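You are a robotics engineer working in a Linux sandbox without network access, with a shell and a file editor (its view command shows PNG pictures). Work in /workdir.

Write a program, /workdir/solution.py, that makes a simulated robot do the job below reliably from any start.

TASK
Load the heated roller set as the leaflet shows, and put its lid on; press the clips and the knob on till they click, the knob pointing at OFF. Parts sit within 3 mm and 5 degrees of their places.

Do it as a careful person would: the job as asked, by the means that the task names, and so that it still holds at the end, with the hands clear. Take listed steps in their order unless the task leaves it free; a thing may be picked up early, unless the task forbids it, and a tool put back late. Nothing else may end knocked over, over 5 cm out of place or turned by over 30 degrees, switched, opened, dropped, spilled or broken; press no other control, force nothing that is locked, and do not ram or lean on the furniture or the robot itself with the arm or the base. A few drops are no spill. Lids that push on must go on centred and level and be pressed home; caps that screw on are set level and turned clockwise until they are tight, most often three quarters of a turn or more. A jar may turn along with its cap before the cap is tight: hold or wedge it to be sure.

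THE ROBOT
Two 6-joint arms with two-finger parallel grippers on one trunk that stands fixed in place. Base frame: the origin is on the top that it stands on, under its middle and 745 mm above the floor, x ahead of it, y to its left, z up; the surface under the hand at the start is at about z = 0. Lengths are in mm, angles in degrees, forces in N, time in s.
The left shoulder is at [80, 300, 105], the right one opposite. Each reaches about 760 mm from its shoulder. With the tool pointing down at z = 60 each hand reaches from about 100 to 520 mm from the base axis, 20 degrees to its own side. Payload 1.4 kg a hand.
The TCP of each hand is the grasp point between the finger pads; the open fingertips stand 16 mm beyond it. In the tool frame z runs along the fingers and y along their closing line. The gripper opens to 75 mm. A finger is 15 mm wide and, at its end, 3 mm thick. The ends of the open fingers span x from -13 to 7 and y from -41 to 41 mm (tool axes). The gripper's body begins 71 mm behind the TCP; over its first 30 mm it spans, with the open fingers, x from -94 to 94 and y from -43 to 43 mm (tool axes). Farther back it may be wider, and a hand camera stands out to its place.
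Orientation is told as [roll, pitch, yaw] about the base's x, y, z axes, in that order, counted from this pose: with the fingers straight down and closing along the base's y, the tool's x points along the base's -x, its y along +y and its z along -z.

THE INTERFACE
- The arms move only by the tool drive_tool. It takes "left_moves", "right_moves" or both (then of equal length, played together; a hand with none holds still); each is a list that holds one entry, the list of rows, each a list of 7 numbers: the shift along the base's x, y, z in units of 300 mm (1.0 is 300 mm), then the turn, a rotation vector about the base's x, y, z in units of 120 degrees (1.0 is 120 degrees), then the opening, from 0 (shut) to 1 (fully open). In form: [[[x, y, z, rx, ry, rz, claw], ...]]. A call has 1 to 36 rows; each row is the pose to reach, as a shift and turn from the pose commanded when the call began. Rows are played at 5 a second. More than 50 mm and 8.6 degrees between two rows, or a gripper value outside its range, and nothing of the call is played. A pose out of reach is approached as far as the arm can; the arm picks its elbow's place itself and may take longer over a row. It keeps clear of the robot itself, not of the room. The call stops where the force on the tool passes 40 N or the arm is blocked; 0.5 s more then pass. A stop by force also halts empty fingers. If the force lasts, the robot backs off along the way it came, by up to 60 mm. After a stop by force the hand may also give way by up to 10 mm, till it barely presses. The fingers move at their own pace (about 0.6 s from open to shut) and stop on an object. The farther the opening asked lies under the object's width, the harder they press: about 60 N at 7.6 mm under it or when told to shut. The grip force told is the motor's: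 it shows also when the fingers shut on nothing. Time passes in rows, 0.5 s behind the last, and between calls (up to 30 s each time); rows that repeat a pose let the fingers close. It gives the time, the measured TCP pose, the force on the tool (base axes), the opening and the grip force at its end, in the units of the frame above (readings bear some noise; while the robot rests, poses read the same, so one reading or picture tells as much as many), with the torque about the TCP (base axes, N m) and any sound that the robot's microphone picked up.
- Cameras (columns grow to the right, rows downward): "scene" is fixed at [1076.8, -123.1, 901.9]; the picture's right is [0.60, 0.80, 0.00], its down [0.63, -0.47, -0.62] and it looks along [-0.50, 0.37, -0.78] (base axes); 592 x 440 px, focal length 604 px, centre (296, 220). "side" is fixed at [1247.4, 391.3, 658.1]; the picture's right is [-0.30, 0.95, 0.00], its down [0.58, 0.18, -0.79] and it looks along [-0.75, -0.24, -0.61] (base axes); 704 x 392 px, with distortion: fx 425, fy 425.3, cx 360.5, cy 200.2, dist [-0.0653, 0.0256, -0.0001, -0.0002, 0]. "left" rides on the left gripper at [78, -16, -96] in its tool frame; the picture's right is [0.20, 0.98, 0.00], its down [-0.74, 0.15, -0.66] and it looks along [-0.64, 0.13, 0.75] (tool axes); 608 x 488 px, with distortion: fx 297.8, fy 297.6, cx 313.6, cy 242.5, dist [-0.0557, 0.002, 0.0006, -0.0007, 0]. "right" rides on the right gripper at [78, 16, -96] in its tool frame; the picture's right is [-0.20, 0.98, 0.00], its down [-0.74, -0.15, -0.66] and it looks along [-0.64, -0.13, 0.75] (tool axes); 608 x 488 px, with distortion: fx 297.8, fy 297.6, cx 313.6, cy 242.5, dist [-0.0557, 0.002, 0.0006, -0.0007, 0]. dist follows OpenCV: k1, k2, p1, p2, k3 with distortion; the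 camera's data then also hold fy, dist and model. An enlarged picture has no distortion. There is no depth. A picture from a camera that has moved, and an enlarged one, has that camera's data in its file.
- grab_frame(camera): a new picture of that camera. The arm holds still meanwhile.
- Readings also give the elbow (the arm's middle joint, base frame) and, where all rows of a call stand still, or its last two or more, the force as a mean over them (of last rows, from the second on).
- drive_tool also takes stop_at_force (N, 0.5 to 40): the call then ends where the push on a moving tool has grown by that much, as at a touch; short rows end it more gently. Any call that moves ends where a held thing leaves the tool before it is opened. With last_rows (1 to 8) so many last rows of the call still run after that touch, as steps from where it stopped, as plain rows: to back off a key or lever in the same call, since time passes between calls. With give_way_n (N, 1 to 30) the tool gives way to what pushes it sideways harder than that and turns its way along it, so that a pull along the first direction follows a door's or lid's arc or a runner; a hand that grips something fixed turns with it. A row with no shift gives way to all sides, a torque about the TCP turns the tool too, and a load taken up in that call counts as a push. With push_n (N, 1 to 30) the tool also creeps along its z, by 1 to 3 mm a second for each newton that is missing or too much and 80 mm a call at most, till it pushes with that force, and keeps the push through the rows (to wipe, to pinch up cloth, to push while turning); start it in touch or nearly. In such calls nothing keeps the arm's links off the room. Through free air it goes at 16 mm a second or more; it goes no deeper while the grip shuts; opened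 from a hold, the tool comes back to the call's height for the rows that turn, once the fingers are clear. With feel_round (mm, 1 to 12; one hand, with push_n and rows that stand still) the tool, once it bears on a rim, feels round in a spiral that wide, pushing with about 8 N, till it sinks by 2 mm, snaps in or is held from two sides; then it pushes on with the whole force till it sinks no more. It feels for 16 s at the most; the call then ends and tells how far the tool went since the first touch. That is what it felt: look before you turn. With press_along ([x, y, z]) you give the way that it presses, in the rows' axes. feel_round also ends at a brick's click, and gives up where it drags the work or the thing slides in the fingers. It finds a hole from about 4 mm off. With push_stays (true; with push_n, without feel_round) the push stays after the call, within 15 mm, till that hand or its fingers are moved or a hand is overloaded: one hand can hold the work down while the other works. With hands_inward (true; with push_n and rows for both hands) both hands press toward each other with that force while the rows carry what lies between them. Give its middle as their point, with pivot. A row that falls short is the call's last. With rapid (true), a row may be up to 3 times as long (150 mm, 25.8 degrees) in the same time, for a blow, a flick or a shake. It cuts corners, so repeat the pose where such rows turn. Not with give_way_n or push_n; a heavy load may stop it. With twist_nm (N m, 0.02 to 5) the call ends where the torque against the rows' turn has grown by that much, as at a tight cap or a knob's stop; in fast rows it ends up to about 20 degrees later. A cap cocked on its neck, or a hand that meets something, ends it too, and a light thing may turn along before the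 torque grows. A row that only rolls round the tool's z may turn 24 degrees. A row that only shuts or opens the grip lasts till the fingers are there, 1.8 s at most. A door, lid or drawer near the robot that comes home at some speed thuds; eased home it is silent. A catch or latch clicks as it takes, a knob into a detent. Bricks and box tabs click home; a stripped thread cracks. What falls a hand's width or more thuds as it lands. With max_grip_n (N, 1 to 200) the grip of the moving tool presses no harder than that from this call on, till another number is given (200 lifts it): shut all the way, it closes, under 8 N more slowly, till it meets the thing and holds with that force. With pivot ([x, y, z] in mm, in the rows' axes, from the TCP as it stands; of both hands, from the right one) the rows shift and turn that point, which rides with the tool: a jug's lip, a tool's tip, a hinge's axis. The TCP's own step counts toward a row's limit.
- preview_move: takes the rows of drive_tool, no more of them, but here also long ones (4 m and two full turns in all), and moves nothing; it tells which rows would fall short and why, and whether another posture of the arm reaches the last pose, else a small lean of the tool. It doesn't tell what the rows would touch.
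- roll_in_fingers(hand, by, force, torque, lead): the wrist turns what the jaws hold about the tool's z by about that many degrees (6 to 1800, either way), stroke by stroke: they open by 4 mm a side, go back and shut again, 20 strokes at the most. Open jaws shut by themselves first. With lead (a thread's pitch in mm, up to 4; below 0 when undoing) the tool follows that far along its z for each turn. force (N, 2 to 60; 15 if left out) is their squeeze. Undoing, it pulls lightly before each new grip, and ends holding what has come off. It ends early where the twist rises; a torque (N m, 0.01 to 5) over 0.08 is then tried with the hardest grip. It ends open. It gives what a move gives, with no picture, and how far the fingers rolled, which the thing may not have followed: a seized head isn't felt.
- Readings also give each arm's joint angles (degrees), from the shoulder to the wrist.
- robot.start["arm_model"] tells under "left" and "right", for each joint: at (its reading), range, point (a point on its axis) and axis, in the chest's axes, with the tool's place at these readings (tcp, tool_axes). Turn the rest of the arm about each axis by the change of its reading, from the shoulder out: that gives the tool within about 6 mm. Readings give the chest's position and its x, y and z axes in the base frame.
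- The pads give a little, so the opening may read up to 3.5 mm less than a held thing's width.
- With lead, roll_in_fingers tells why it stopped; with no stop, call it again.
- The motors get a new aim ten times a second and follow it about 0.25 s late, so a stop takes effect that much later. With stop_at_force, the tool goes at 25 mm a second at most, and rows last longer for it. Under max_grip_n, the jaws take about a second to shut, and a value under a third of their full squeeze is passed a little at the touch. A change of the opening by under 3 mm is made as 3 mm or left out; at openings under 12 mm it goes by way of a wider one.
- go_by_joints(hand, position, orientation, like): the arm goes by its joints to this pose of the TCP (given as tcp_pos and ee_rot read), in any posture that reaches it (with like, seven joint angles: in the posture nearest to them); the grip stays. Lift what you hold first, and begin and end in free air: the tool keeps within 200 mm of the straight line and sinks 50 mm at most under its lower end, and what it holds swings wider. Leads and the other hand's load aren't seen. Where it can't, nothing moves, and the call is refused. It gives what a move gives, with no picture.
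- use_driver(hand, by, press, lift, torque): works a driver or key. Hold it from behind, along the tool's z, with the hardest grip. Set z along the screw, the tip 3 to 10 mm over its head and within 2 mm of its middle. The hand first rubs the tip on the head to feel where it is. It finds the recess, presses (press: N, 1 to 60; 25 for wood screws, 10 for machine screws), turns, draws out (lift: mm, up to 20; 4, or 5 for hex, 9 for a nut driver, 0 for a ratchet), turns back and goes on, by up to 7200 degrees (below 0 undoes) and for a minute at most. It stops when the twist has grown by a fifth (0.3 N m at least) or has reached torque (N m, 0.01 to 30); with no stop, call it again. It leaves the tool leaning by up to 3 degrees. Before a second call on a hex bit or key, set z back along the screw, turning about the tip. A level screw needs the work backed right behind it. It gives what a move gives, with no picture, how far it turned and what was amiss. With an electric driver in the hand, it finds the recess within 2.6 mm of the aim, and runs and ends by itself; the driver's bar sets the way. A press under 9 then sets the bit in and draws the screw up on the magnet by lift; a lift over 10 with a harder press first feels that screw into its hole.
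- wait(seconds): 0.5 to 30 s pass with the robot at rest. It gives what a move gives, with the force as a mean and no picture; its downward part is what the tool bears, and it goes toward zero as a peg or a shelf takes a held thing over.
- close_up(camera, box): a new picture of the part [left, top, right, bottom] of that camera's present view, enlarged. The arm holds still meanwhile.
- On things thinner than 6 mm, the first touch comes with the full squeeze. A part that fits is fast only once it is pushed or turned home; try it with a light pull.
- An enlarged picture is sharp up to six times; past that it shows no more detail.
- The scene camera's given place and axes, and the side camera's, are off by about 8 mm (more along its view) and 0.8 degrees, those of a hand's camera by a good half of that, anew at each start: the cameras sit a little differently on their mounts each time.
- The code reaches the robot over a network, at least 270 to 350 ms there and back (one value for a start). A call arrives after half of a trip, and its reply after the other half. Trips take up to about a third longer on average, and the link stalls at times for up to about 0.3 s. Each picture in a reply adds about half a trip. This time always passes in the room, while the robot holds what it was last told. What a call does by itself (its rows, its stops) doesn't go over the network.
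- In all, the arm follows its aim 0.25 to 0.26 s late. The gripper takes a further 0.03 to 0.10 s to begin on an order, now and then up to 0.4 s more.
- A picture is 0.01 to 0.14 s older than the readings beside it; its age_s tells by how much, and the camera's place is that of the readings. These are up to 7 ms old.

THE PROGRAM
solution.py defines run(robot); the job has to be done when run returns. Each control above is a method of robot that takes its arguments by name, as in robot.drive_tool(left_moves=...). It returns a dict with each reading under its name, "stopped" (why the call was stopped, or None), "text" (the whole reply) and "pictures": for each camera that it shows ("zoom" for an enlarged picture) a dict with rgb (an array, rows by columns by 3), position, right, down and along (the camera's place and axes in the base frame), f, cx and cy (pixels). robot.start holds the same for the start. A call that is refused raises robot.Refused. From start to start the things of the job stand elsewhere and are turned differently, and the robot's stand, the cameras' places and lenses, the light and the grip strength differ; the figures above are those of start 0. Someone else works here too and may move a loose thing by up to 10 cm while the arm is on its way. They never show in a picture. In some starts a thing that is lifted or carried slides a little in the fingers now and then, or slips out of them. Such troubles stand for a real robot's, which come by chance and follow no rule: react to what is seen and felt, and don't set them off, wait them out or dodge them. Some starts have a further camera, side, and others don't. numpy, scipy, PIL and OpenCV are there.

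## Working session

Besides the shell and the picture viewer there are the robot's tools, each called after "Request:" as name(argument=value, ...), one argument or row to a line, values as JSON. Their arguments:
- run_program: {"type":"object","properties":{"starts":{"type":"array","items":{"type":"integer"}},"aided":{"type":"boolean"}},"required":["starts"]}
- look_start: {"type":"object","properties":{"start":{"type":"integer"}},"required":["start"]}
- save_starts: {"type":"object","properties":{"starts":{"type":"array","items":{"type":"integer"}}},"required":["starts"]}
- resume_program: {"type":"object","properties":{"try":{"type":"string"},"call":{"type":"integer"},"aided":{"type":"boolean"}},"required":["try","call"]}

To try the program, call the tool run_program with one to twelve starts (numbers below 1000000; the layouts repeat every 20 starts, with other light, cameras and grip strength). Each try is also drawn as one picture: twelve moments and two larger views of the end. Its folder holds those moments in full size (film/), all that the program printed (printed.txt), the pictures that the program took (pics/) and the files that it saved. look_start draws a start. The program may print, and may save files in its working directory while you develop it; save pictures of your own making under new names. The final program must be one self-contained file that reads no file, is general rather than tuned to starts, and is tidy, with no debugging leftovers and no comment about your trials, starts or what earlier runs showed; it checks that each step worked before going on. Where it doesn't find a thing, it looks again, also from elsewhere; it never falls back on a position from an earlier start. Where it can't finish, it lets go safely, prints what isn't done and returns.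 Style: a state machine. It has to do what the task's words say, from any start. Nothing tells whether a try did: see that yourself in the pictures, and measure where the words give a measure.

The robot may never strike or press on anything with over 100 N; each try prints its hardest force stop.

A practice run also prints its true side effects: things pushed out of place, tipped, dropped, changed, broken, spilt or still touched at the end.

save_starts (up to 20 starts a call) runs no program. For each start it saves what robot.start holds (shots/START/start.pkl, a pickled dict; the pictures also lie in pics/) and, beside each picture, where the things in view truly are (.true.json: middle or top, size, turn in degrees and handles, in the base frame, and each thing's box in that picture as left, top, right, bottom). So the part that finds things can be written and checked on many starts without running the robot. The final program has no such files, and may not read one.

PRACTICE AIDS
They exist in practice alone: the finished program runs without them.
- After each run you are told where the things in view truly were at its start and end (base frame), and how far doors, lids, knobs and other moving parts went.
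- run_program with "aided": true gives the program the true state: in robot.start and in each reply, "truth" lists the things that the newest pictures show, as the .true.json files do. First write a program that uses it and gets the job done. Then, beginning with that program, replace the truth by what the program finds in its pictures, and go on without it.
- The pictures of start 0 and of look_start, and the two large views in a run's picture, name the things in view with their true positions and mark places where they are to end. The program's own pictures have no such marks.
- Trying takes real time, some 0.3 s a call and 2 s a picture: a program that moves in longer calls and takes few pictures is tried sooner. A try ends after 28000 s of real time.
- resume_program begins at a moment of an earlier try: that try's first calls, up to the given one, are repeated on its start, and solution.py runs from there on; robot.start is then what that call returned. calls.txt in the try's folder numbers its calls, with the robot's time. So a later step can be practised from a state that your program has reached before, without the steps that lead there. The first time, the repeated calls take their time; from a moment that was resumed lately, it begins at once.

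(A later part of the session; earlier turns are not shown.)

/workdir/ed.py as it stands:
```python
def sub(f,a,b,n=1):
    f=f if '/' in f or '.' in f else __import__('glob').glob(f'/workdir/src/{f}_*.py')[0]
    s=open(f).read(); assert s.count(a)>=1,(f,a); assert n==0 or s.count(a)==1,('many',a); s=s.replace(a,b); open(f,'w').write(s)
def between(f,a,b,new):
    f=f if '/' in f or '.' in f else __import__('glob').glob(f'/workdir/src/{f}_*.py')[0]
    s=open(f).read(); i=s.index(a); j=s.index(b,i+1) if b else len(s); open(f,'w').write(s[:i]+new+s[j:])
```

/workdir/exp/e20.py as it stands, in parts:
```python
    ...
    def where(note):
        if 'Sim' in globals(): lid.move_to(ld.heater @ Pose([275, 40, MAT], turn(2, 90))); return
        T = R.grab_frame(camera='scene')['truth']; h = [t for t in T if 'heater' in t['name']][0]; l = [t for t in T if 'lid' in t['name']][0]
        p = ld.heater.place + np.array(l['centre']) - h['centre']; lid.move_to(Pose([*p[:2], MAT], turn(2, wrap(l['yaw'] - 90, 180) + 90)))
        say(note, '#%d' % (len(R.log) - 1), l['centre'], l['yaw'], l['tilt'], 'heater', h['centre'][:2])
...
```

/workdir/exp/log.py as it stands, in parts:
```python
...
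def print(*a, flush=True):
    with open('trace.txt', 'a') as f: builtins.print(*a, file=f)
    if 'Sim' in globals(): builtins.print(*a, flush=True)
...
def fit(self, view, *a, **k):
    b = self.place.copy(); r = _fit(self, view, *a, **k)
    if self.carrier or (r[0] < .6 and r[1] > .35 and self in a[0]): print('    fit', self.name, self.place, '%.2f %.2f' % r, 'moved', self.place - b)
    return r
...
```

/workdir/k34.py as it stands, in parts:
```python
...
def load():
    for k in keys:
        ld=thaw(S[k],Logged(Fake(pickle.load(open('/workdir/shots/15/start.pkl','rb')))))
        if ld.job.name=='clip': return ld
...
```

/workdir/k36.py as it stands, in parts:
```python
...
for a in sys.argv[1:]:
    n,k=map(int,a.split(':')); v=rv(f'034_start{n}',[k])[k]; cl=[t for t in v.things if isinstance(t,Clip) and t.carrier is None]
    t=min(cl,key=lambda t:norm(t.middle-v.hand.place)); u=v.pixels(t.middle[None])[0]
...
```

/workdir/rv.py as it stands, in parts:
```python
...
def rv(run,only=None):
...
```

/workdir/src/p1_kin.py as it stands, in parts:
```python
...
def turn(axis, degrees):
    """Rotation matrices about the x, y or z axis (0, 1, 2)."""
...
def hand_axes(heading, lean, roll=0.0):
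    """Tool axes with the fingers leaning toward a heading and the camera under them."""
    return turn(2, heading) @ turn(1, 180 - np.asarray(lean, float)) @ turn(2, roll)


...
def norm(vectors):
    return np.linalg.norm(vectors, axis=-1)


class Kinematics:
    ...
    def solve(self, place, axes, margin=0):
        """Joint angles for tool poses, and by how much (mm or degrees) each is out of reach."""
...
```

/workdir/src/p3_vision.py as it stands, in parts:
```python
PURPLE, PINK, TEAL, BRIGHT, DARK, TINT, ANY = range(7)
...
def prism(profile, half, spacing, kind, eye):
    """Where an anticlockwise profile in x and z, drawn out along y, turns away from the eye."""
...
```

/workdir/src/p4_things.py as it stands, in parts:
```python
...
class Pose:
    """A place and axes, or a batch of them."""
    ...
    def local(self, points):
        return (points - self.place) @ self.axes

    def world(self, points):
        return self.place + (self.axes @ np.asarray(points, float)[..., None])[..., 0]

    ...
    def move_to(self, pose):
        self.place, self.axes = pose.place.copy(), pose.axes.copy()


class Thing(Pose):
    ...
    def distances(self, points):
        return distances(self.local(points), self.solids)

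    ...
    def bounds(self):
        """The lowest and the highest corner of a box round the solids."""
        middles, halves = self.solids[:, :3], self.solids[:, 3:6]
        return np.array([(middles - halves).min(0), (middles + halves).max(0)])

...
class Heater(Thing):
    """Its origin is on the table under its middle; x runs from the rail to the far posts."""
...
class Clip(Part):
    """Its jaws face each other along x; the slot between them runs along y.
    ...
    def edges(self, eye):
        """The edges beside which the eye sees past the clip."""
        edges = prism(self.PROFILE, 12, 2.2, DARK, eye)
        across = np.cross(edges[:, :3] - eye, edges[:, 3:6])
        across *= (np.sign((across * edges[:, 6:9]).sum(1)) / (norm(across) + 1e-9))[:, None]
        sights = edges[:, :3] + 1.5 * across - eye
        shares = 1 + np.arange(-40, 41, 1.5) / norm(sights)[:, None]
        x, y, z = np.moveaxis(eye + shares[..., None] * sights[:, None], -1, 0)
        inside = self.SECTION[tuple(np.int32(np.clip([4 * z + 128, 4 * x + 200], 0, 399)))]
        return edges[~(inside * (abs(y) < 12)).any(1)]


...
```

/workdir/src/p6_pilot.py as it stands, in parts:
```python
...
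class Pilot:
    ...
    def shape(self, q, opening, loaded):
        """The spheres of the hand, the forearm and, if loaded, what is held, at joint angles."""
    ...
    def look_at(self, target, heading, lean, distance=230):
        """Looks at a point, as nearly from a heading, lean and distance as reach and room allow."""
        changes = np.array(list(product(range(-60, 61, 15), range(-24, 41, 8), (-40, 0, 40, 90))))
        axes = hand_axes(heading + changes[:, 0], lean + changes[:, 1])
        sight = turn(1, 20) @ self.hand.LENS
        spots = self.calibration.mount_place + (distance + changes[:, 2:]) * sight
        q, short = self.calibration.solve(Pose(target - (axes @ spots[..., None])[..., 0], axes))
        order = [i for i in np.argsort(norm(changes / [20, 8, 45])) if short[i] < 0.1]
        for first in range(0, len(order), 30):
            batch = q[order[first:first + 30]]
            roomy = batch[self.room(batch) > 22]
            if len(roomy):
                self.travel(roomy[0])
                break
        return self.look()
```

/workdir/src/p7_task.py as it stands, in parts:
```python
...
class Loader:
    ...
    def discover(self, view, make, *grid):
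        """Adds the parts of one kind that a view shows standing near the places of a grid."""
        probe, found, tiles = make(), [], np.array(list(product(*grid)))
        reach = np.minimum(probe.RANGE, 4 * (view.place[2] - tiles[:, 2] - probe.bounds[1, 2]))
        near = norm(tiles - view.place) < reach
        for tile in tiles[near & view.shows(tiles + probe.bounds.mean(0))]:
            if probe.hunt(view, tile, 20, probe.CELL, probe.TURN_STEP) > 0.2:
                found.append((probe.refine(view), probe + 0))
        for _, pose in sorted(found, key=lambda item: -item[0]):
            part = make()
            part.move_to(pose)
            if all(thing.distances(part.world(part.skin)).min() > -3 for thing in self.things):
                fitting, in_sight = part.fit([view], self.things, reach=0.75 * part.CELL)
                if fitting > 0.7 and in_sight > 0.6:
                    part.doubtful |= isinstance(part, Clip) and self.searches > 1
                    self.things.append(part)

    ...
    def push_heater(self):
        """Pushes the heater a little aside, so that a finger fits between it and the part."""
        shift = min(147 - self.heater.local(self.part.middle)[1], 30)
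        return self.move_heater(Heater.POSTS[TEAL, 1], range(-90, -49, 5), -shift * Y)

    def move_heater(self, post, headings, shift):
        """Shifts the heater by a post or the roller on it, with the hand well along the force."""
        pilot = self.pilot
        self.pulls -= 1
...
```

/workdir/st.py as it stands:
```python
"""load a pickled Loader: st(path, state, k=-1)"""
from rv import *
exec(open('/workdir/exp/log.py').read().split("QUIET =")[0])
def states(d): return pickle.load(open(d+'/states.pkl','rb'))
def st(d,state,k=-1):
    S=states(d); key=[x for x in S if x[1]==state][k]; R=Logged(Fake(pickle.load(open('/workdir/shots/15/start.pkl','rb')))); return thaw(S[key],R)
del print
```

View /tmp/a.png

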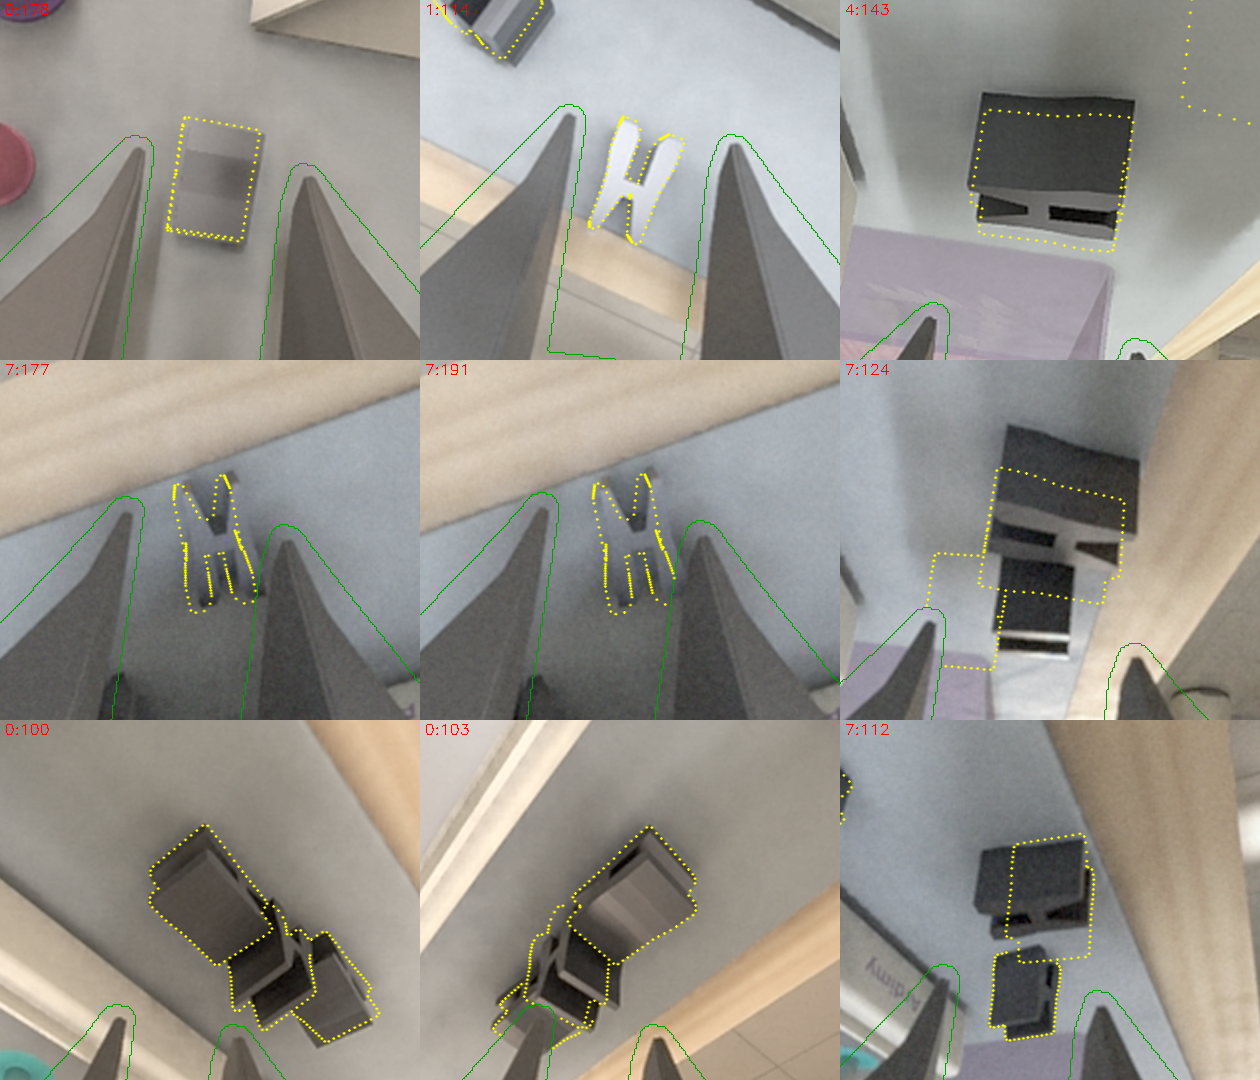

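```bash
cd /workdir; sed -n 1,250p src/p3_vision.py
```

```text
PURPLE, PINK, TEAL, BRIGHT, DARK, TINT, ANY = range(7)
HUES = (268, 338, 176)


def tint(rgb):
    """How much green is missing: what the clear lid does to whatever is seen through it."""
    return 3 * (rgb[..., 0] + rgb[..., 2] - 2 * rgb[..., 1]) / (rgb.sum(-1) + 30)


class View:
    """An undistorted picture of the hand camera, with the arm's state when it was taken."""

    def __init__(self, picture, q, load, width):
        self.rgb = picture["rgb"].astype(np.float32)
        self.focal = picture["f"]
        self.centre = np.array([picture["cx"], picture["cy"]]) - 0.5
        self.size = np.array(self.rgb.shape[1::-1])
        self.q, self.load, self.width = q, load, width
        self.place = self.axes = self.tool = self.free = None
        self.heater_due = self.heater_seen = False

    def pixels(self, points):
        local = (points - self.place) @ self.axes
        return local[..., :2] / np.maximum(local[..., 2:], 1) * self.focal + self.centre

    @staticmethod
    def sample(image, pixels):
        if not pixels.size:
            return np.zeros(pixels.shape[:-1] + image.shape[2:])
        grid = pixels.astype(np.float32).reshape(len(pixels), -1, 2)
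        values = cv2.remap(image, grid[..., 0], grid[..., 1], cv2.INTER_LINEAR)
        return values.reshape(pixels.shape[:-1] + image.shape[2:])

    def shows(self, points):
        """Which points lie in the picture and clear of the gripper."""
        return self.sample(self.free, self.pixels(points)[:, None])[:, 0] > 0.99

    def mask(self, outlines):
        """Marks the picture as free but for its margin and some convex bodies."""
        self.free = np.zeros(self.rgb.shape[:2], np.float32)
        self.free[5:-5, 5:-5] = 1
        for corners in outlines:
            hull = cv2.convexHull(np.int32(self.pixels(corners)))
            cv2.fillConvexPoly(self.free, hull, 0)
            cv2.polylines(self.free, [hull], True, 0, int(3 + self.focal / 60))

    @cached_property
    def colours(self):
        """How much each pixel looks purple, pink and teal, from 0 to 1."""
        rgb = cv2.GaussianBlur(self.rgb, (0, 0), 1.2)
        coarse = rgb[::6, ::6].reshape(-1, 3)
        grey = (coarse.min(1) > 0.72 * coarse.max(1)) & (abs(coarse.mean(1) - 150) < 95)
        cast = np.median(coarse[grey] / coarse[grey].mean(1)[:, None], 0) if grey.any() else 1
        hue, chroma, value = cv2.split(cv2.cvtColor(np.float32(rgb / cast), cv2.COLOR_RGB2HSV))
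        vivid = np.clip((chroma * value / (value + 12) - 0.14) / 0.14, 0, 1)
        return np.dstack([vivid * np.clip((32 - abs(wrap(hue - middle))) / 12, 0, 1)
                          for middle in HUES])

    @cached_property
    def traits(self):
        """One picture for each kind of edge, higher on the edge's inner side."""
        light = 2 * np.log(cv2.GaussianBlur(self.rgb.max(2), (0, 0), 0.8) + 10)
        return [*cv2.split(self.colours), light, -light - 3 * self.colours.max(2),
                2.5 * tint(cv2.GaussianBlur(self.rgb, (0, 0), 1.2))]

    def normals(self, edges):
        """The edges' outward normals in the picture."""
        at = self.pixels(edges[:, :3])
        along, outward = (self.pixels(edges[:, :3] + 0.1 * edges[:, k:k + 3]) - at for k in (3, 6))
        normal = along[:, ::-1] * [-1, 1] / (norm(along)[:, None] + 1e-12)
        return normal * np.where((normal * outward).sum(1) < 0, -1, 1)[:, None]

    def votes(self, edges, shifts, gap):
        """How well the edges show when moved by each shift, judged a gap to either side."""
        edges = edges[edges[:, 9] != ANY]
        at = self.pixels(edges[:, :3] + shifts[:, None])
        depth = max((edges[:, :3].mean(0) - self.place) @ self.axes[:, 2], 40)
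        across = self.normals(edges) * max(1.5, gap * self.focal / depth)
        drop = np.zeros(at.shape[:2])
        for kind in np.unique(edges[:, 9]).astype(int):
            these = edges[:, 9] == kind
            drop[:, these] = (self.sample(self.traits[kind], at[:, these] - across[these])
                              - self.sample(self.traits[kind], at[:, these] + across[these]))
        return (np.clip(drop, -0.5, 1) * self.sample(self.free, at)).mean(1)

    def measure(self, edges, reach):
        """Looks for each edge across its predicted place.

        Gives the edges' normals in the picture, where each was found, and whether it was.
        """
        at, normal = self.pixels(edges[:, :3]), self.normals(edges)
        along = normal[:, ::-1] * [-1, 1]
        far = int(np.ceil(reach))
        steps = np.arange(-far - 3, far + 4)
        line = at[:, None] + steps[:, None] * normal[:, None]
        profile = sum(self.sample(self.rgb, line + k * along[:, None]) for k in (-1, 0, 1)) / 3
        red, green, blue = np.moveaxis(profile, -1, 0)
        total = red + green + blue + 30
        light = 0.7 * np.log(total)
        traits = np.stack([3 * (blue - green) / total, 2 * (red - green) / total,
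                           2.4 * (green - red) / total, light, -light, tint(profile)], -1)
        drops = traits[:, 2:-4] - traits[:, 4:-2]
        drops = np.dstack([drops, norm(drops[..., :4])])
        each = np.arange(len(edges))
        drops = drops[each, :, edges[:, 9].astype(int)]
        share = abs(steps[3:-3]) / (reach + 0.5)
        best = (drops * (1 - 0.5 * share ** 2) * (share < 1)).argmax(1)
        window = profile[each[:, None], best[:, None] + np.arange(7)]
        inner, outer = window[:, :2].mean(1), window[:, 5:].mean(1)
        contrast = (inner - outer)[:, None]
        mix = ((window - outer[:, None]) * contrast).sum(-1) / ((contrast ** 2).sum(-1) + 1e-6)
        offset = best - far + np.clip(np.clip(mix[:, 1:6], -0.2, 1.2).sum(1) - 2.5, -1.5, 1.5)
        return normal, at + offset[:, None] * normal, drops[each, best] > 0.06


class Sighting:
    """Where a view shows some edges of a thing, looked for within a reach of pixels."""

    def __init__(self, view, thing, edges, reach, slack=0.15):
        normals, found, strong = view.measure(edges, reach)
        self.view, self.thing, self.reach, self.sought = view, thing, reach, len(edges)
        self.points = thing.local(edges[strong, :3])
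        self.normals, self.found = normals[strong], found[strong]
        self.slack = np.broadcast_to(slack, len(edges))[strong]

    def misses(self, pivot):
        """How many pixels each edge is off now, and how that changes as the thing shifts,
        and turns about a pivot. Also the edges' robust weights; many count as fewer.
        """
        view, points = self.view, self.thing.world(self.points)
        local = (points - view.place) @ view.axes
        slope = np.c_[self.normals, -(self.normals * local[:, :2]).sum(1) / local[:, 2]]
        gradient = (slope * view.focal / local[:, 2:]) @ view.axes.T
        miss = ((view.pixels(points) - self.found) * self.normals).sum(1)
        noise = np.hypot(max(0.4, self.reach / 5), self.slack * norm(gradient))
        weights = 1 / (noise ** 2 + miss ** 2) / max(1, len(miss) / 80)
        return miss, np.c_[gradient, np.radians(np.cross(points - pivot, gradient))], weights


def edge_rows(points, along, outward, kind):
    """Edge samples, one a row: point, direction, outward normal, kind of contrast."""
    return np.c_[points, points * 0 + along, points * 0 + outward, np.full(len(points), kind)]


def circle(middle, radius, count, kind):
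    outward = turn(2, np.arange(count) * 360 / count)[..., 0]
    return edge_rows(middle + radius * outward, np.cross(Z, outward), outward, kind)


def segment(start, end, outward, count, kind):
    start, end = np.array(start, float), np.array(end, float)
    points = np.linspace(start, end, 2 * count + 1)[1::2]
    return edge_rows(points, (end - start) / norm(end - start), outward, kind)


def rim(middle, radius, count, kind, eye, facing):
    """The part of a cylinder's top (facing 1) or bottom (-1) rim that outlines it."""
    edges = circle(middle, radius, count, kind)
    side_seen = ((eye - edges[:, :3]) * edges[:, 6:9]).sum(1) > 0
    edges[:, 8] = facing
    return edges[side_seen != ((eye[2] - middle[2]) * facing > 0)]


def outline(corners, spacing, kind, eye):
    """The outline of a convex body, given by points on it, as seen from the eye."""
    sight = np.clip(eye, corners.min(0), corners.max(0)) - eye + 1e-6
    local = (corners - eye) @ np.linalg.svd(sight[None])[2].T
    flat = local[:, 1:] / np.maximum(abs(local[:, :1]), 1)
    loop = corners[cv2.convexHull(np.float32(flat), returnPoints=False)[:, 0]]
    sides = np.roll(loop, -1, axis=0) - loop
    lengths = norm(sides)
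    ends = np.cumsum(lengths)
    marks = np.arange(spacing / 2, ends[-1], spacing)
    index = np.searchsorted(ends, marks)
    along = sides[index] / lengths[index, None]
    points = loop[index] + along * (marks - (ends - lengths)[index])[:, None]
    outward = np.cross(points - eye, along)
    outward *= (np.sign(((points - corners.mean(0)) * outward).sum(1)) / norm(outward))[:, None]
    return edge_rows(points, along, outward, kind)


def rounded(core, levels):
    """Points on a body whose level sections are a rectangle, grown by a radius at each height."""
    ways = turn(2, np.arange(7.5, 360, 15))[..., 0]
    return np.vstack([np.sign(ways) * [*core, 0] + radius * ways + z * Z for z, radius in levels])


def prism(profile, half, spacing, kind, eye):
    """Where an anticlockwise profile in x and z, drawn out along y, turns away from the eye."""
    corners = np.insert(np.array(profile, float), 1, 0, axis=1)
    sides = np.roll(corners, -1, axis=0) - corners
    normals = np.cross(Y, sides) / norm(sides)[:, None]
    seen = ((eye - corners) * normals).sum(1) > 0
    edges = []
    for i, (corner, side, normal) in enumerate(zip(corners, sides, normals)):
        if seen[i] != seen[i - 1]:
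            edges.append(segment(corner - half * Y, corner + half * Y, normal + normals[i - 1],
                                 int(2 * half / spacing), kind))
        for end in (-1, 1):
            if norm(side) > spacing and seen[i] != (eye[1] * end > half):
                start = corner + end * half * Y
                edges.append(segment(start, start + side, normal + end * Y,
                                     int(norm(side) / spacing), kind))
    return np.vstack(edges)


def flanks(foot, radius, height, count, kind, eye):
    """The two outlines of an upright cylinder, as seen from the eye."""
    sight = (eye - foot)[:2]
    half = np.degrees(np.arccos(min(1, radius / (norm(sight) + 1e-9))))
    sides = turn(2, bearing(sight) + np.array([half, -half]))[..., 0]
    return np.vstack([segment(foot + radius * side, foot + radius * side + height * Z,
                              side, count, kind) for side in sides])


def box(x, y, z):
    """A solid from its spans: middle, half sizes, and whether it is round."""
    spans = np.array([x, y, z], float)
    return np.r_[spans.mean(1), np.ptp(spans, axis=1) / 2, 0]


def cylinder(x, y, radius, z):
    return np.array([x, y, np.mean(z), radius, radius, np.ptp(z) / 2, 1])


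def distances(points, solids):
    """Signed distance from points to the nearest of some solids."""
    offset = abs(points[..., None, :] - solids[:, :3])
    is_round = solids[:, 6] > 0
    offset[..., is_round, 0] = norm(offset[..., is_round, :2])
    offset[..., is_round, 1] = -1e3
    offset -= solids[:, 3:6]
    return (norm(np.maximum(offset, 0)) + np.minimum(offset.max(-1), 0)).min(-1)


def shaded(points, eye, solids, grow):
    """Which points have one of the solids, grown by some mm, between them and the eye."""
    half = np.maximum(solids[:, 3:6] + grow, 0.05)
    start, way = points[:, None] - solids[:, :3], (eye - points)[:, None] + 1e-9
    faces = np.stack([(-half - start) / way, (half - start) / way])
    a, b = (way[..., :2] ** 2).sum(-1), (start * way)[..., :2].sum(-1)
    root = np.sqrt(np.maximum(b * b - a * ((start[..., :2] ** 2).sum(-1) - half[:, 0] ** 2), 0))
    is_round = solids[:, 6] > 0
    enter = np.maximum(faces.min(0).max(-1), np.where(is_round, (-b - root) / a, 0))
    leave = np.minimum(faces.max(0).min(-1), np.where(is_round, (root - b) / a, 1))
    return (np.minimum(leave, 1) > np.maximum(enter, 0)).any(1)
```

```bash
cd /workdir; cat > k37.py <<'EOF'
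from rv import *
_e=Clip.edges; MODE=[DARK]
def edges(self,eye):
    e=_e(self,eye); e[:,9]=MODE[0]; return e
Clip.edges=edges
for n in range(8):
    V=rv(f'034_start{n}')
    for k,v in V.items():
        for t in v.things:
            if isinstance(t,Clip) and t.lies and t.carrier is None and norm(t.middle-v.place)<190:
                out=[]; p=t+0
                for m in (DARK,ANY):
                    MODE[0]=m
                    for sp in (None,np.array([5,5,2,1,1,10])):
                        t.move_to(p); r=t.fit([v],v.things,sp); out.append('%.2f %s'%(r[0],np.round(t.middle-p.world(t.bounds.mean(0)),0)))
                t.move_to(p)
                if r[1]>.5: print(n,k,'d %.0f'%norm(t.middle-v.place),'seen %.1f'%r[1],' | '.join(out))
EOF
timeout 500 python3 k37.py
```

```text
0 57 d 168 seen 0.8 0.68 [-0. -1.  2.] | 0.74 [-2.  1.  4.] | 0.68 [-0. -1.  2.] | 0.74 [-2.  1.  4.]
0 60 d 174 seen 0.7 0.45 [0. 0. 0.] | 0.44 [0. 0. 0.] | 0.43 [0. 0. 0.] | 0.63 [ 1.  1. -0.]
0 65 d 65 seen 0.6 0.40 [0. 0. 0.] | 0.59 [-2. -3.  4.] | 0.50 [0. 0. 0.] | 0.58 [-0. -2.  2.]
0 118 d 189 seen 0.8 0.89 [-1. -3.  1.] | 0.89 [-2. -3.  2.] | 0.89 [-1. -3.  1.] | 0.89 [-2. -3.  2.]
0 121 d 181 seen 0.6 0.73 [-5. -6.  0.] | 0.64 [-5. -5.  0.] | 0.33 [0. 0. 0.] | 0.50 [0. 0. 0.]
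0 148 d 186 seen 0.7 0.95 [-1.  1.  1.] | 0.98 [-1.  1.  1.] | 0.95 [-1.  1.  1.] | 0.98 [-1.  1.  1.]
0 155 d 188 seen 0.8 0.70 [-1. -0.  1.] | 0.72 [-2. -1.  4.] | 0.80 [ 1.  2. -1.] | 0.80 [ 2.  2. -2.]
0 158 d 154 seen 0.7 1.00 [0. 0. 0.] | 1.00 [0. 0. 0.] | 1.00 [0. 0. 0.] | 1.00 [0. 0. 0.]
0 158 d 120 seen 0.6 0.65 [ 0.  1. -1.] | 0.86 [-0.  1.  0.] | 0.65 [ 0.  1. -1.] | 0.86 [-0.  1.  0.]
0 160 d 87 seen 0.8 0.93 [ 1. -0. -1.] | 0.93 [ 1. -0. -1.] | 0.98 [ 1. -0. -1.] | 0.98 [ 1. -0. -1.]
0 172 d 189 seen 1.2 1.00 [1. 0. 0.] | 1.00 [1. 0. 1.] | 1.00 [1. 0. 0.] | 1.00 [1. 0. 1.]
0 178 d 177 seen 1.4 0.50 [0. 0. 0.] | 0.56 [-4. -2. -0.] | 0.65 [-1. -2.  0.] | 0.63 [-1. -2. -0.]
1 114 d 176 seen 1.8 0.18 [0. 0. 0.] | 0.19 [0. 0. 0.] | 0.80 [-0.  1. -0.] | 0.79 [-0.  1.  0.]
1 134 d 186 seen 1.2 0.95 [ 1. -1. -1.] | 0.96 [ 1. -1. -1.] | 0.95 [ 1. -1. -1.] | 0.96 [ 1. -1. -1.]
1 137 d 188 seen 1.2 0.97 [ 0. -1.  0.] | 0.96 [ 0. -0.  0.] | 0.99 [ 0. -0.  0.] | 0.99 [ 0. -0.  0.]
1 140 d 139 seen 1.2 0.70 [-0.  1.  0.] | 0.62 [ 0.  1. -1.] | 1.00 [0. 1. 0.] | 1.00 [0. 1. 0.]
1 142 d 129 seen 1.1 0.84 [-1. -1.  0.] | 0.93 [-2. -1. -0.] | 0.84 [-1. -1.  0.] | 0.93 [-2. -1. -0.]
2 59 d 172 seen 0.7 0.44 [0. 0. 0.] | 0.50 [0. 0. 0.] | 0.30 [0. 0. 0.] | 0.32 [0. 0. 0.]
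2 62 d 172 seen 1.1 0.72 [ 0.  1. -1.] | 0.72 [ 1.  1. -2.] | 0.72 [ 0.  1. -1.] | 0.70 [ 0.  1. -1.]
2 64 d 141 seen 1.1 0.50 [0. 0. 0.] | 0.62 [-2.  0.  3.] | 0.61 [-2. -0.  2.] | 0.57 [-0. -0.  0.]
2 95 d 182 seen 1.1 0.49 [0. 0. 0.] | 0.49 [0. 0. 0.] | 0.50 [0. 0. 0.] | 0.49 [0. 0. 0.]
2 101 d 122 seen 1.1 0.50 [0. 0. 0.] | 0.47 [0. 0. 0.] | 0.45 [0. 0. 0.] | 0.48 [0. 0. 0.]
2 103 d 101 seen 1.2 0.47 [0. 0. 0.] | 0.49 [0. 0. 0.] | 0.47 [0. 0. 0.] | 0.56 [ 2. -1. -1.]
2 138 d 188 seen 1.1 0.58 [ 1. -0. -1.] | 0.62 [ 2. -1. -2.] | 0.50 [0. 0. 0.] | 0.59 [ 2. -1. -2.]
2 144 d 173 seen 1.2 0.76 [ 0.  0. -0.] | 0.76 [ 0.  0. -0.] | 0.83 [-0.  0. -0.] | 0.85 [-0.  0. -0.]
2 146 d 138 seen 1.1 0.55 [-0. -0. -0.] | 0.55 [-0. -0.  0.] | 0.62 [-0. -0. -0.] | 0.65 [-0. -0.  0.]
3 112 d 160 seen 1.1 0.67 [-2. -0. -2.] | 0.71 [-2. -0. -2.] | 0.64 [-2. -0. -2.] | 0.71 [-2. -0. -2.]
3 115 d 146 seen 1.2 0.86 [ 0. -0. -0.] | 0.86 [ 0. -0. -0.] | 1.00 [ 1. -0. -0.] | 1.00 [ 0. -0. -0.]
3 127 d 145 seen 1.2 0.82 [ 0. -0.  0.] | 0.81 [ 0. -0.  0.] | 1.00 [ 0. -0.  0.] | 1.00 [ 0. -0.  0.]
3 129 d 136 seen 1.1 0.98 [-2. -1.  0.] | 0.98 [-2. -1.  0.] | 0.98 [-2. -1.  0.] | 0.98 [-2. -1.  0.]
4 99 d 189 seen 0.7 0.83 [ 5. -0.  0.] | 0.88 [ 5. -0.  0.] | 0.74 [ 5. -0.  0.] | 0.88 [ 5. -1.  1.]
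4 102 d 170 seen 0.5 0.27 [0. 0. 0.] | 0.71 [-1.  3. -2.] | 0.30 [0. 0. 0.] | 0.41 [0. 0. 0.]
4 108 d 161 seen 0.9 0.71 [ 2.  2. -2.] | 0.74 [ 4.  3. -3.] | 0.83 [-3.  2. -1.] | 0.87 [-3.  2. -0.]
4 110 d 135 seen 0.7 0.72 [ 5.  1. -2.] | 0.78 [ 6.  1. -3.] | 0.72 [ 5.  1. -2.] | 0.78 [ 6.  1. -3.]
4 140 d 186 seen 1.1 1.00 [6. 1. 0.] | 1.00 [6. 1. 0.] | 1.00 [6. 1. 0.] | 1.00 [6. 1. 0.]
4 143 d 147 seen 1.2 0.90 [-5. -1. -1.] | 0.93 [-5. -1. -1.] | 0.90 [-5. -1. -1.] | 0.93 [-5. -1. -1.]
4 145 d 131 seen 0.8 0.81 [ 0.  2. -1.] | 0.94 [ 1.  1. -2.] | 0.80 [ 0.  2. -1.] | 0.92 [ 1.  1. -2.]
4 190 d 138 seen 1.1 0.70 [-1. -1.  1.] | 0.70 [-1. -1.  0.] | 0.75 [-1. -1.  1.] | 0.77 [-1. -1.  1.]
4 192 d 132 seen 0.8 0.93 [ 1.  1. -1.] | 0.94 [ 1.  1. -1.] | 0.96 [ 1.  1. -1.] | 0.94 [ 1.  1. -1.]
4 192 d 63 seen 0.6 1.00 [-0.  1. -0.] | 1.00 [-0.  1. -1.] | 1.00 [-0.  1. -0.] | 1.00 [-0.  1. -1.]
5 65 d 129 seen 0.7 0.60 [ 1.  1. -1.] | 0.67 [ 2.  1. -2.] | 0.81 [ 0.  0. -0.] | 0.77 [ 1.  1. -1.]
5 67 d 106 seen 0.9 0.79 [-1. -0.  1.] | 0.79 [-1. -0.  1.] | 0.84 [-1. -0.  1.] | 0.75 [-1.  0.  1.]
5 103 d 188 seen 1.0 0.50 [0. 0. 0.] | 0.61 [ 2. -3. -3.] | 0.57 [ 1. -2. -1.] | 0.64 [ 2. -3. -4.]
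5 115 d 170 seen 1.9 0.27 [0. 0. 0.] | 0.39 [0. 0. 0.] | 0.74 [-1.  2.  0.] | 0.75 [-0.  2.  2.]
5 150 d 188 seen 1.0 0.57 [-0. -2. -1.] | 0.60 [ 0. -2. -3.] | 0.55 [-0. -2. -1.] | 0.62 [ 0. -2. -3.]
5 153 d 190 seen 1.2 0.39 [0. 0. 0.] | 0.43 [0. 0. 0.] | 0.43 [0. 0. 0.] | 0.50 [0. 0. 0.]
5 156 d 141 seen 1.3 0.63 [ 0.  0. -1.] | 0.62 [ 1.  0. -1.] | 0.95 [-0.  0. -0.] | 0.95 [ 0.  0. -0.]
6 87 d 147 seen 0.9 0.95 [ 0. -1. -1.] | 0.91 [ 0. -1. -0.] | 0.95 [ 0. -1. -1.] | 0.95 [ 0. -1. -0.]
6 89 d 114 seen 0.9 0.86 [ 0. -0. -0.] | 0.91 [-0. -0. -0.] | 0.88 [ 1. -0. -1.] | 0.91 [ 0. -0. -0.]
6 151 d 188 seen 0.9 1.00 [ 0. -0. -1.] | 0.96 [ 1. -1. -1.] | 1.00 [ 0. -0. -1.] | 0.96 [ 1. -1. -1.]
6 154 d 187 seen 1.1 0.83 [0. 0. 0.] | 0.83 [0. 0. 0.] | 0.83 [0. 0. 0.] | 0.83 [0. 0. 0.]
6 157 d 186 seen 0.7 0.62 [-1. -1.  1.] | 0.68 [-4.  0.  4.] | 0.62 [-1. -1.  1.] | 0.68 [-4.  0.  4.]
6 163 d 162 seen 1.0 0.98 [-1. -0. -0.] | 0.98 [-0. -0. -0.] | 0.98 [-1. -0. -0.] | 0.98 [-0. -0. -0.]
6 165 d 132 seen 1.0 1.00 [ 0. -0. -0.] | 1.00 [ 0. -0. -0.] | 1.00 [ 0. -0. -0.] | 1.00 [ 0. -0. -0.]
6 177 d 187 seen 1.0 1.00 [ 1.  0. -0.] | 1.00 [ 1.  0. -0.] | 1.00 [ 1.  0. -0.] | 1.00 [ 1.  0. -0.]
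7 124 d 154 seen 1.0 0.48 [0. 0. 0.] | 0.50 [0. 0. 0.] | 0.62 [ 1.  1. -2.] | 0.62 [ 2.  1. -2.]
7 177 d 169 seen 2.2 0.31 [0. 0. 0.] | 0.39 [0. 0. 0.] | 0.77 [3. 1. 1.] | 0.79 [3. 1. 2.]
7 191 d 166 seen 2.1 0.38 [0. 0. 0.] | 0.38 [0. 0. 0.] | 0.78 [3. 2. 2.] | 0.79 [3. 3. 4.]
```

```bash
cd /workdir; for f in runs/02[5-9]_*/trace.txt runs/03[0-4]_*/trace.txt; do grep -nE '^(STOPPED.*left the tool)|slipped out' $f | head -3 | while read l; do n=${l%%:*}; echo "$f: $(head -$n $f | grep -E '^\[' | tail -1) | $(head -$n $f | grep -E '^    fit|settled' | grep fit| tail -1 | cut -c1-60) | ${l}" | cut -c1-220; done; done; grep -l 'left the tool\|slipped' runs/033*/printed.txt
```

```text
runs/025_start36/trace.txt: [76 169s] carry |     fit large roller [620.2  91.2  51.1] 1.00 0.36 moved [-1 | 63:STOPPED 77 stopped in row 6 (left hand): the held thing left the tool; the commanded pose is now the measure
runs/026_start42/trace.txt: [57 125s] carry |     fit large roller [660.1  70.5  51. ] 1.00 0.90 moved [-1 | 47:STOPPED 58 stopped in row 6 (left hand): the held thing left the tool; the commanded pose is now the measure
runs/029_start33/trace.txt: [85 207s] carry |     fit large roller [656.8  89.8  51. ] 1.00 0.94 moved [-0 | 64:STOPPED 86 stopped in row 6 (left hand): the held thing left the tool; the commanded pose is now the measure
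runs/030_start51/trace.txt: [520 1043s] align |     fit lid [255.5  80.6   9. ] 0.49 1.47 moved [0. 0. 0.] | 488:STOPPED 521 stopped in row 7 (left hand): the held thing left the tool; the commanded pose is now the measu
runs/030_start54/trace.txt: [63 138s] hook |  | 39:STOPPED 64 stopped in row 8 (left hand): the held thing left the tool; the commanded pose is now the measured one
runs/030_start65/trace.txt: [198 425s] grasp |     fit medium roller [658.9 130.9  51.7] 1.00 0.97 moved [- | 175:STOPPED 200 stopped in row 6 (left hand): the held thing left the tool; the commanded pose is now the meas
runs/030_start75/trace.txt: [134 289s] grasp |     fit knob [420. 277.   8.] 0.58 0.93 moved [ 5.2 -1.3 -1. | 131:STOPPED 136 stopped in row 6 (left hand): the held thing left the tool; the commanded pose is now the meas
runs/032_start85/trace.txt: [40 93s] hook |  | 29:STOPPED 41 stopped in row 7 (left hand): the held thing left the tool; the commanded pose is now the measured one
runs/032_start85/trace.txt: [528 1052s] grasp |     fit knob [422.3 175.1  52.6] 0.90 0.93 moved [-0.4  0.6  | 484:STOPPED 530 stopped in row 7 (left hand): the held thing left the tool; the commanded pose is now the mea
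runs/033_start104/printed.txt
runs/033_start111/printed.txt
runs/033_start112/printed.txt
```

```bash
cd /workdir; cat > k38.py <<'EOF'
import pickle,glob,numpy as np,re,collections
C=collections.defaultdict(list)
for d in sorted(glob.glob('runs/032_start*')):
    L=pickle.load(open(d+'/log.pkl','rb')); st=None
    for line in open(d+'/trace.txt'):
        m=re.match(r'\[\d+ \d+s\] (\w+)',line)
        if m: st=m.group(1)
        m=re.match(r'  look #(\d+)',line)
        if m: C[st].append(L[int(m.group(1))]['q'][2])
for k,v in C.items(): print(k,len(v),np.round(np.percentile(v,[0,5,25,50]),0))
EOF
python3 k38.py; sed -n 1,131p src/p1_kin.py | sed -n '/class Kinematics/,$p'
```

```text
calibrate 86 [34. 36. 40. 48.]
search 74 [32. 33. 55. 84.]
approach 543 [ 36.  51.  90. 126.]
hook 32 [25. 34. 42. 53.]
set_down 35 [48. 49. 53. 86.]
carry 208 [45. 53. 61. 68.]
align 266 [22. 37. 47. 53.]
verify 209 [27. 35. 46. 52.]
press 51 [47. 50. 59. 67.]
stretch 24 [38. 39. 41. 49.]
check_lid 32 [31. 35. 38. 39.]
insert 1 [56. 56. 56. 56.]
class Kinematics:
    """Closed-form kinematics of the left arm, measured off the robot's own model."""

    USED = [0, 1, 3, 4, 5, 6]
    MASSES = np.array([1.2, 1.0, 0.45, 1.1])

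    def __init__(self, start):
        model = start["arm_model"]["left"]
        at = np.array(model["at"])[self.USED]
        chest = np.array(start["chest position"])
        points = np.array(model["point"])[self.USED] + chest
        self.limits = np.array(model["range"])[self.USED] + [3, -3]
        self.base = points[0] * [1, 1, 0]
        flat = (points - self.base) @ turn(2, -at[0])
        self.shoulder = flat[1] * [1, 0, 1]
        upper, fore, wrist = np.diff(flat[1:5], axis=0)
        self.bend = bearing(fore[[2, 0]]) - at[1] - at[2]
        along = turn(1, at[1:4].sum())[:, 2]
        self.links = np.array([norm(upper), norm(fore), wrist @ along])
        pivot = self.base + turn(2, -at[0]) @ (flat[3] + self.links[2] * along)
        self.tool = np.array(model["tool_axes"]) @ (np.array(model["tcp"]) + chest - pivot)
        self.limits[2, 0] = 5 - self.bend

    def chain(self, q):
        """The six joints' points and axes, and the tool's place and axes."""
        yaw = turn(2, -q[..., 0])
        pitch = np.cumsum(q[..., 1:4], -1) + [0, self.bend, 0]
        steps = self.links[:, None] * turn(1, pitch)[..., 2]
        flat = np.concatenate([0 * steps[..., :1, :], np.cumsum(steps, -2)], -2) + self.shoulder
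        joints = self.base + flat @ np.swapaxes(yaw, -1, -2)
        wrist = yaw @ turn(1, pitch[..., 2])
        axes = wrist @ turn(0, 90 - q[..., 4]) @ turn(2, -q[..., 5])
        side = yaw[..., 1]
        lines = np.stack([-yaw[..., 2], side, side, side, -wrist[..., 0], -axes[..., 2]], -2)
        points = joints[..., [0, 0, 1, 2, 3, 3], :]
        points[..., 0, :] = self.base
        return points, lines, joints[..., 3, :] + axes @ self.tool, axes

    def pose(self, q):
        return self.chain(q)[2:]

    def jacobian(self, q, point=None):
        """Shift of a point on the tool, and the tool's turn, for a degree of each joint."""
        points, lines, place, _ = self.chain(q)
        point = place if point is None else point
        return np.vstack([np.radians(np.cross(lines, point - points)).T, lines.T])

    def weight(self, q):
        """The torque of the arm's own weight about each joint, in N m."""
        points, lines, _, axes = self.chain(q)
        middles = np.stack([points[..., 1:3, :].mean(-2), points[..., 2:4, :].mean(-2),
                            points[..., 4, :], points[..., 4, :] + 40 * axes[..., 2]], -2)
        arms = middles[..., None, :, :] - points[..., :, None, :]
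        levers = (np.cross(arms, -Z) * lines[..., :, None, :]).sum(-1)
        carried = np.arange(4) >= np.array([0, 0, 1, 2, 3, 3])[:, None]
        return 0.00981 * (levers * carried) @ self.MASSES

    def solve(self, place, axes, margin=0):
        """Joint angles for tool poses, and by how much (mm or degrees) each is out of reach."""
        pivot = place - axes @ self.tool - self.base
        yaw = -np.degrees(np.arctan2(pivot[..., 1], pivot[..., 0]))
        m = turn(2, yaw) @ axes
        pitch = np.degrees(np.arctan2(m[..., 0, 2], m[..., 2, 2]))
        pitch = wrap(pitch - 150) + 150
        upper, fore, wrist = self.links
        out = norm(pivot[..., :2]) - self.shoulder[0] - wrist * np.sin(np.radians(pitch))
        up = pivot[..., 2] - self.shoulder[2] - wrist * np.cos(np.radians(pitch))
        span = np.hypot(out, up)
        elbow = np.arccos(np.clip((span ** 2 - upper ** 2 - fore ** 2) / (2 * upper * fore), -1, 1))
        elbow = np.maximum(elbow, np.radians(self.limits[2, 0] + self.bend + margin))
        reached = np.array([fore * np.sin(elbow), upper + fore * np.cos(elbow)])
        shoulder = np.degrees(np.arctan2(out, up) - np.arctan2(*reached))
        elbow = np.degrees(elbow) - self.bend
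        q = np.stack([yaw, shoulder, elbow, pitch - shoulder - elbow,
                      90 + np.degrees(np.arcsin(np.clip(m[..., 1, 2], -1, 1))),
                      -np.degrees(np.arctan2(m[..., 1, 0], m[..., 1, 1]))], -1)
        kept = np.clip(q, *self.limits.T)
        return kept, abs(span - np.hypot(*reached)) + abs(q - kept).max(-1)
```

```bash
cd /workdir; python3 - <<'EOF'
from ed import *
sub('p3','PURPLE, PINK, TEAL, BRIGHT, DARK, TINT, ANY = range(7)','''# Kinds of edge. A GLOSSY one is looked for as DARK but measured as ANY, since it may glare.
PURPLE, PINK, TEAL, BRIGHT, DARK, TINT, ANY, GLOSSY = range(8)''')
sub('p3','''        drop = np.zeros(at.shape[:2])
        for kind in np.unique(edges[:, 9]).astype(int):
            these = edges[:, 9] == kind
''','''        drop, kinds = np.zeros(at.shape[:2]), np.where(edges[:, 9] == GLOSSY, DARK, edges[:, 9])
        for kind in np.unique(kinds).astype(int):
            these = kinds == kind
''')
sub('p3','drops = drops[each, :, edges[:, 9].astype(int)]','drops = drops[each, :, np.minimum(edges[:, 9], ANY).astype(int)]')
sub('p4','edges = prism(self.PROFILE, 12, 2.2, DARK, eye)','edges = prism(self.PROFILE, 12, 2.2, GLOSSY if self.lies else DARK, eye)')
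sub('p6','''        order = [i for i in np.argsort(norm(changes / [20, 8, 45])) if short[i] < 0.1]
''','''        costs = norm(changes / [20, 8, 45]) + np.maximum(34 - q[:, 2], 0) / 5
        order = [i for i in np.argsort(costs) if short[i] < 0.1]
''')
sub('p7','''            if all(thing.distances(part.world(part.skin)).min() > -3 for thing in self.things):
''','''            skin = part.world(part.skin)
            if (all(thing.distances(skin).min() > -3 for thing in self.things)
                    and self.pilot.leaflet.distances(skin).min() > -25):
''')
sub('p7','''        """Pushes the heater a little aside, so that a finger fits between it and the part."""
        shift = min(147 - self.heater.local(self.part.middle)[1], 30)
        return self.move_heater(Heater.POSTS[TEAL, 1], range(-90, -49, 5), -shift * Y)
''','''        """Pushes the heater a little aside, so that a finger fits between it and the part.

        The push aims at its middle, so that it does not turn.
        """
        post = Heater.POSTS[TEAL, 1]
        return self.move_heater(post, range(-100, -49, 5), post * [-0.42, -0.42, 0])
''')
EOF
cat > k39.py <<'EOF'
from st import *
ld=st('runs/032_start80','press'); cal=ld.pilot.calibration; H=ld.heater
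print(H.place)
for hx,hy,a in [(552,121,0),(554,112,2),(552,85,0),(552,82,2),(566,112,2),(560,95,2),(575,140,2),(552,121,6),(552,121,10),(552,95,-6),(525,112,0),(530,90,2)]:
    Hh=Pose([hx,hy,0],turn(2,a)); far=norm((Hh.world(Heater.POSTS[0,3])-ld.pilot.kin.base)[:2])-664
    out=[]
    for lean in (13,18,24):
        seat=Hh@Pose(Heater.SLOTS[0]); pose=seat@Pose([-3,0,40],hand_axes(0,lean))
        out.append([np.round(cal.solve(pose+up*Z)[1],1) for up in (0,15,22)])
    q=cal.solve(seat@Clip.PRESS+22*Z)[0]
    print(hx,hy,a,'overreach %.0f'%far,np.array(out).tolist(),q)
EOF
python3 k39.py
```

```text
[530.9  87.2   0. ]
552 121 0 overreach -14 [[0.0, 0.0, 0.0], [0.0, 0.0, 0.0], [0.0, 0.0, 0.0]] [33.4 41.7 48.6 76.4 95.8 28.6]
554 112 2 overreach -8 [[0.0, 0.0, 0.0], [0.0, 0.0, 0.0], [0.0, 0.0, 0.0]] [34.4 46.4 40.2 80.4 96.3 31.6]
552 85 0 overreach 0 [[0.0, 0.0, 2.7], [0.0, 0.0, 0.0], [0.0, 0.0, 0.0]] [37.  51.9 30.1 82.4 96.4 32.2]
552 82 2 overreach 1 [[0.0, 4.2, 8.6], [0.0, 0.0, 0.0], [0.0, 0.0, 0.0]] [37.5 55.9 22.7 82.4 96.8 34.6]
566 112 2 overreach 3 [[0.0, 0.0, 2.4], [0.0, 0.0, 0.0], [0.0, 0.0, 0.0]] [33.6 51.8 30.2 82.4 96.2 30.8]
560 95 2 overreach 4 [[0.0, 2.6, 7.0], [0.0, 0.0, 0.0], [0.0, 0.0, 0.0]] [35.7 55.8 22.7 82.4 96.5 32.8]
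575 140 2 overreach 2 [[0.0, 0.0, 0.0], [0.0, 0.0, 0.0], [0.0, 0.0, 0.0]] [30.2 47.4 38.6 80.6 95.6 27.4]
552 121 6 overreach -13 [[0.0, 0.0, 0.0], [0.0, 0.0, 0.0], [0.0, 0.0, 0.0]] [34.1 47.8 37.7 82.  97.  35.2]
552 121 10 overreach -14 [[0.0, 2.3, 6.1], [0.0, 0.0, 0.0], [0.0, 0.0, 0.0]] [34.4 54.4 25.2 82.4 97.7 39.5]
552 95 -6 overreach -5 [[0.0, 0.0, 0.0], [0.0, 0.0, 0.0], [0.0, 0.0, 0.0]] [35.3 42.2 47.7 76.3 95.  24.5]
525 112 0 overreach -35 [[0.0, 0.0, 0.0], [0.0, 0.0, 0.0], [0.0, 0.0, 0.0]] [36.3 36.2 57.7 73.1 96.3 31.5]
530 90 2 overreach -22 [[0.0, 0.0, 0.0], [0.0, 0.0, 0.0], [0.0, 0.0, 0.0]] [38.4 44.  44.4 79.2 97.  35.5]
```

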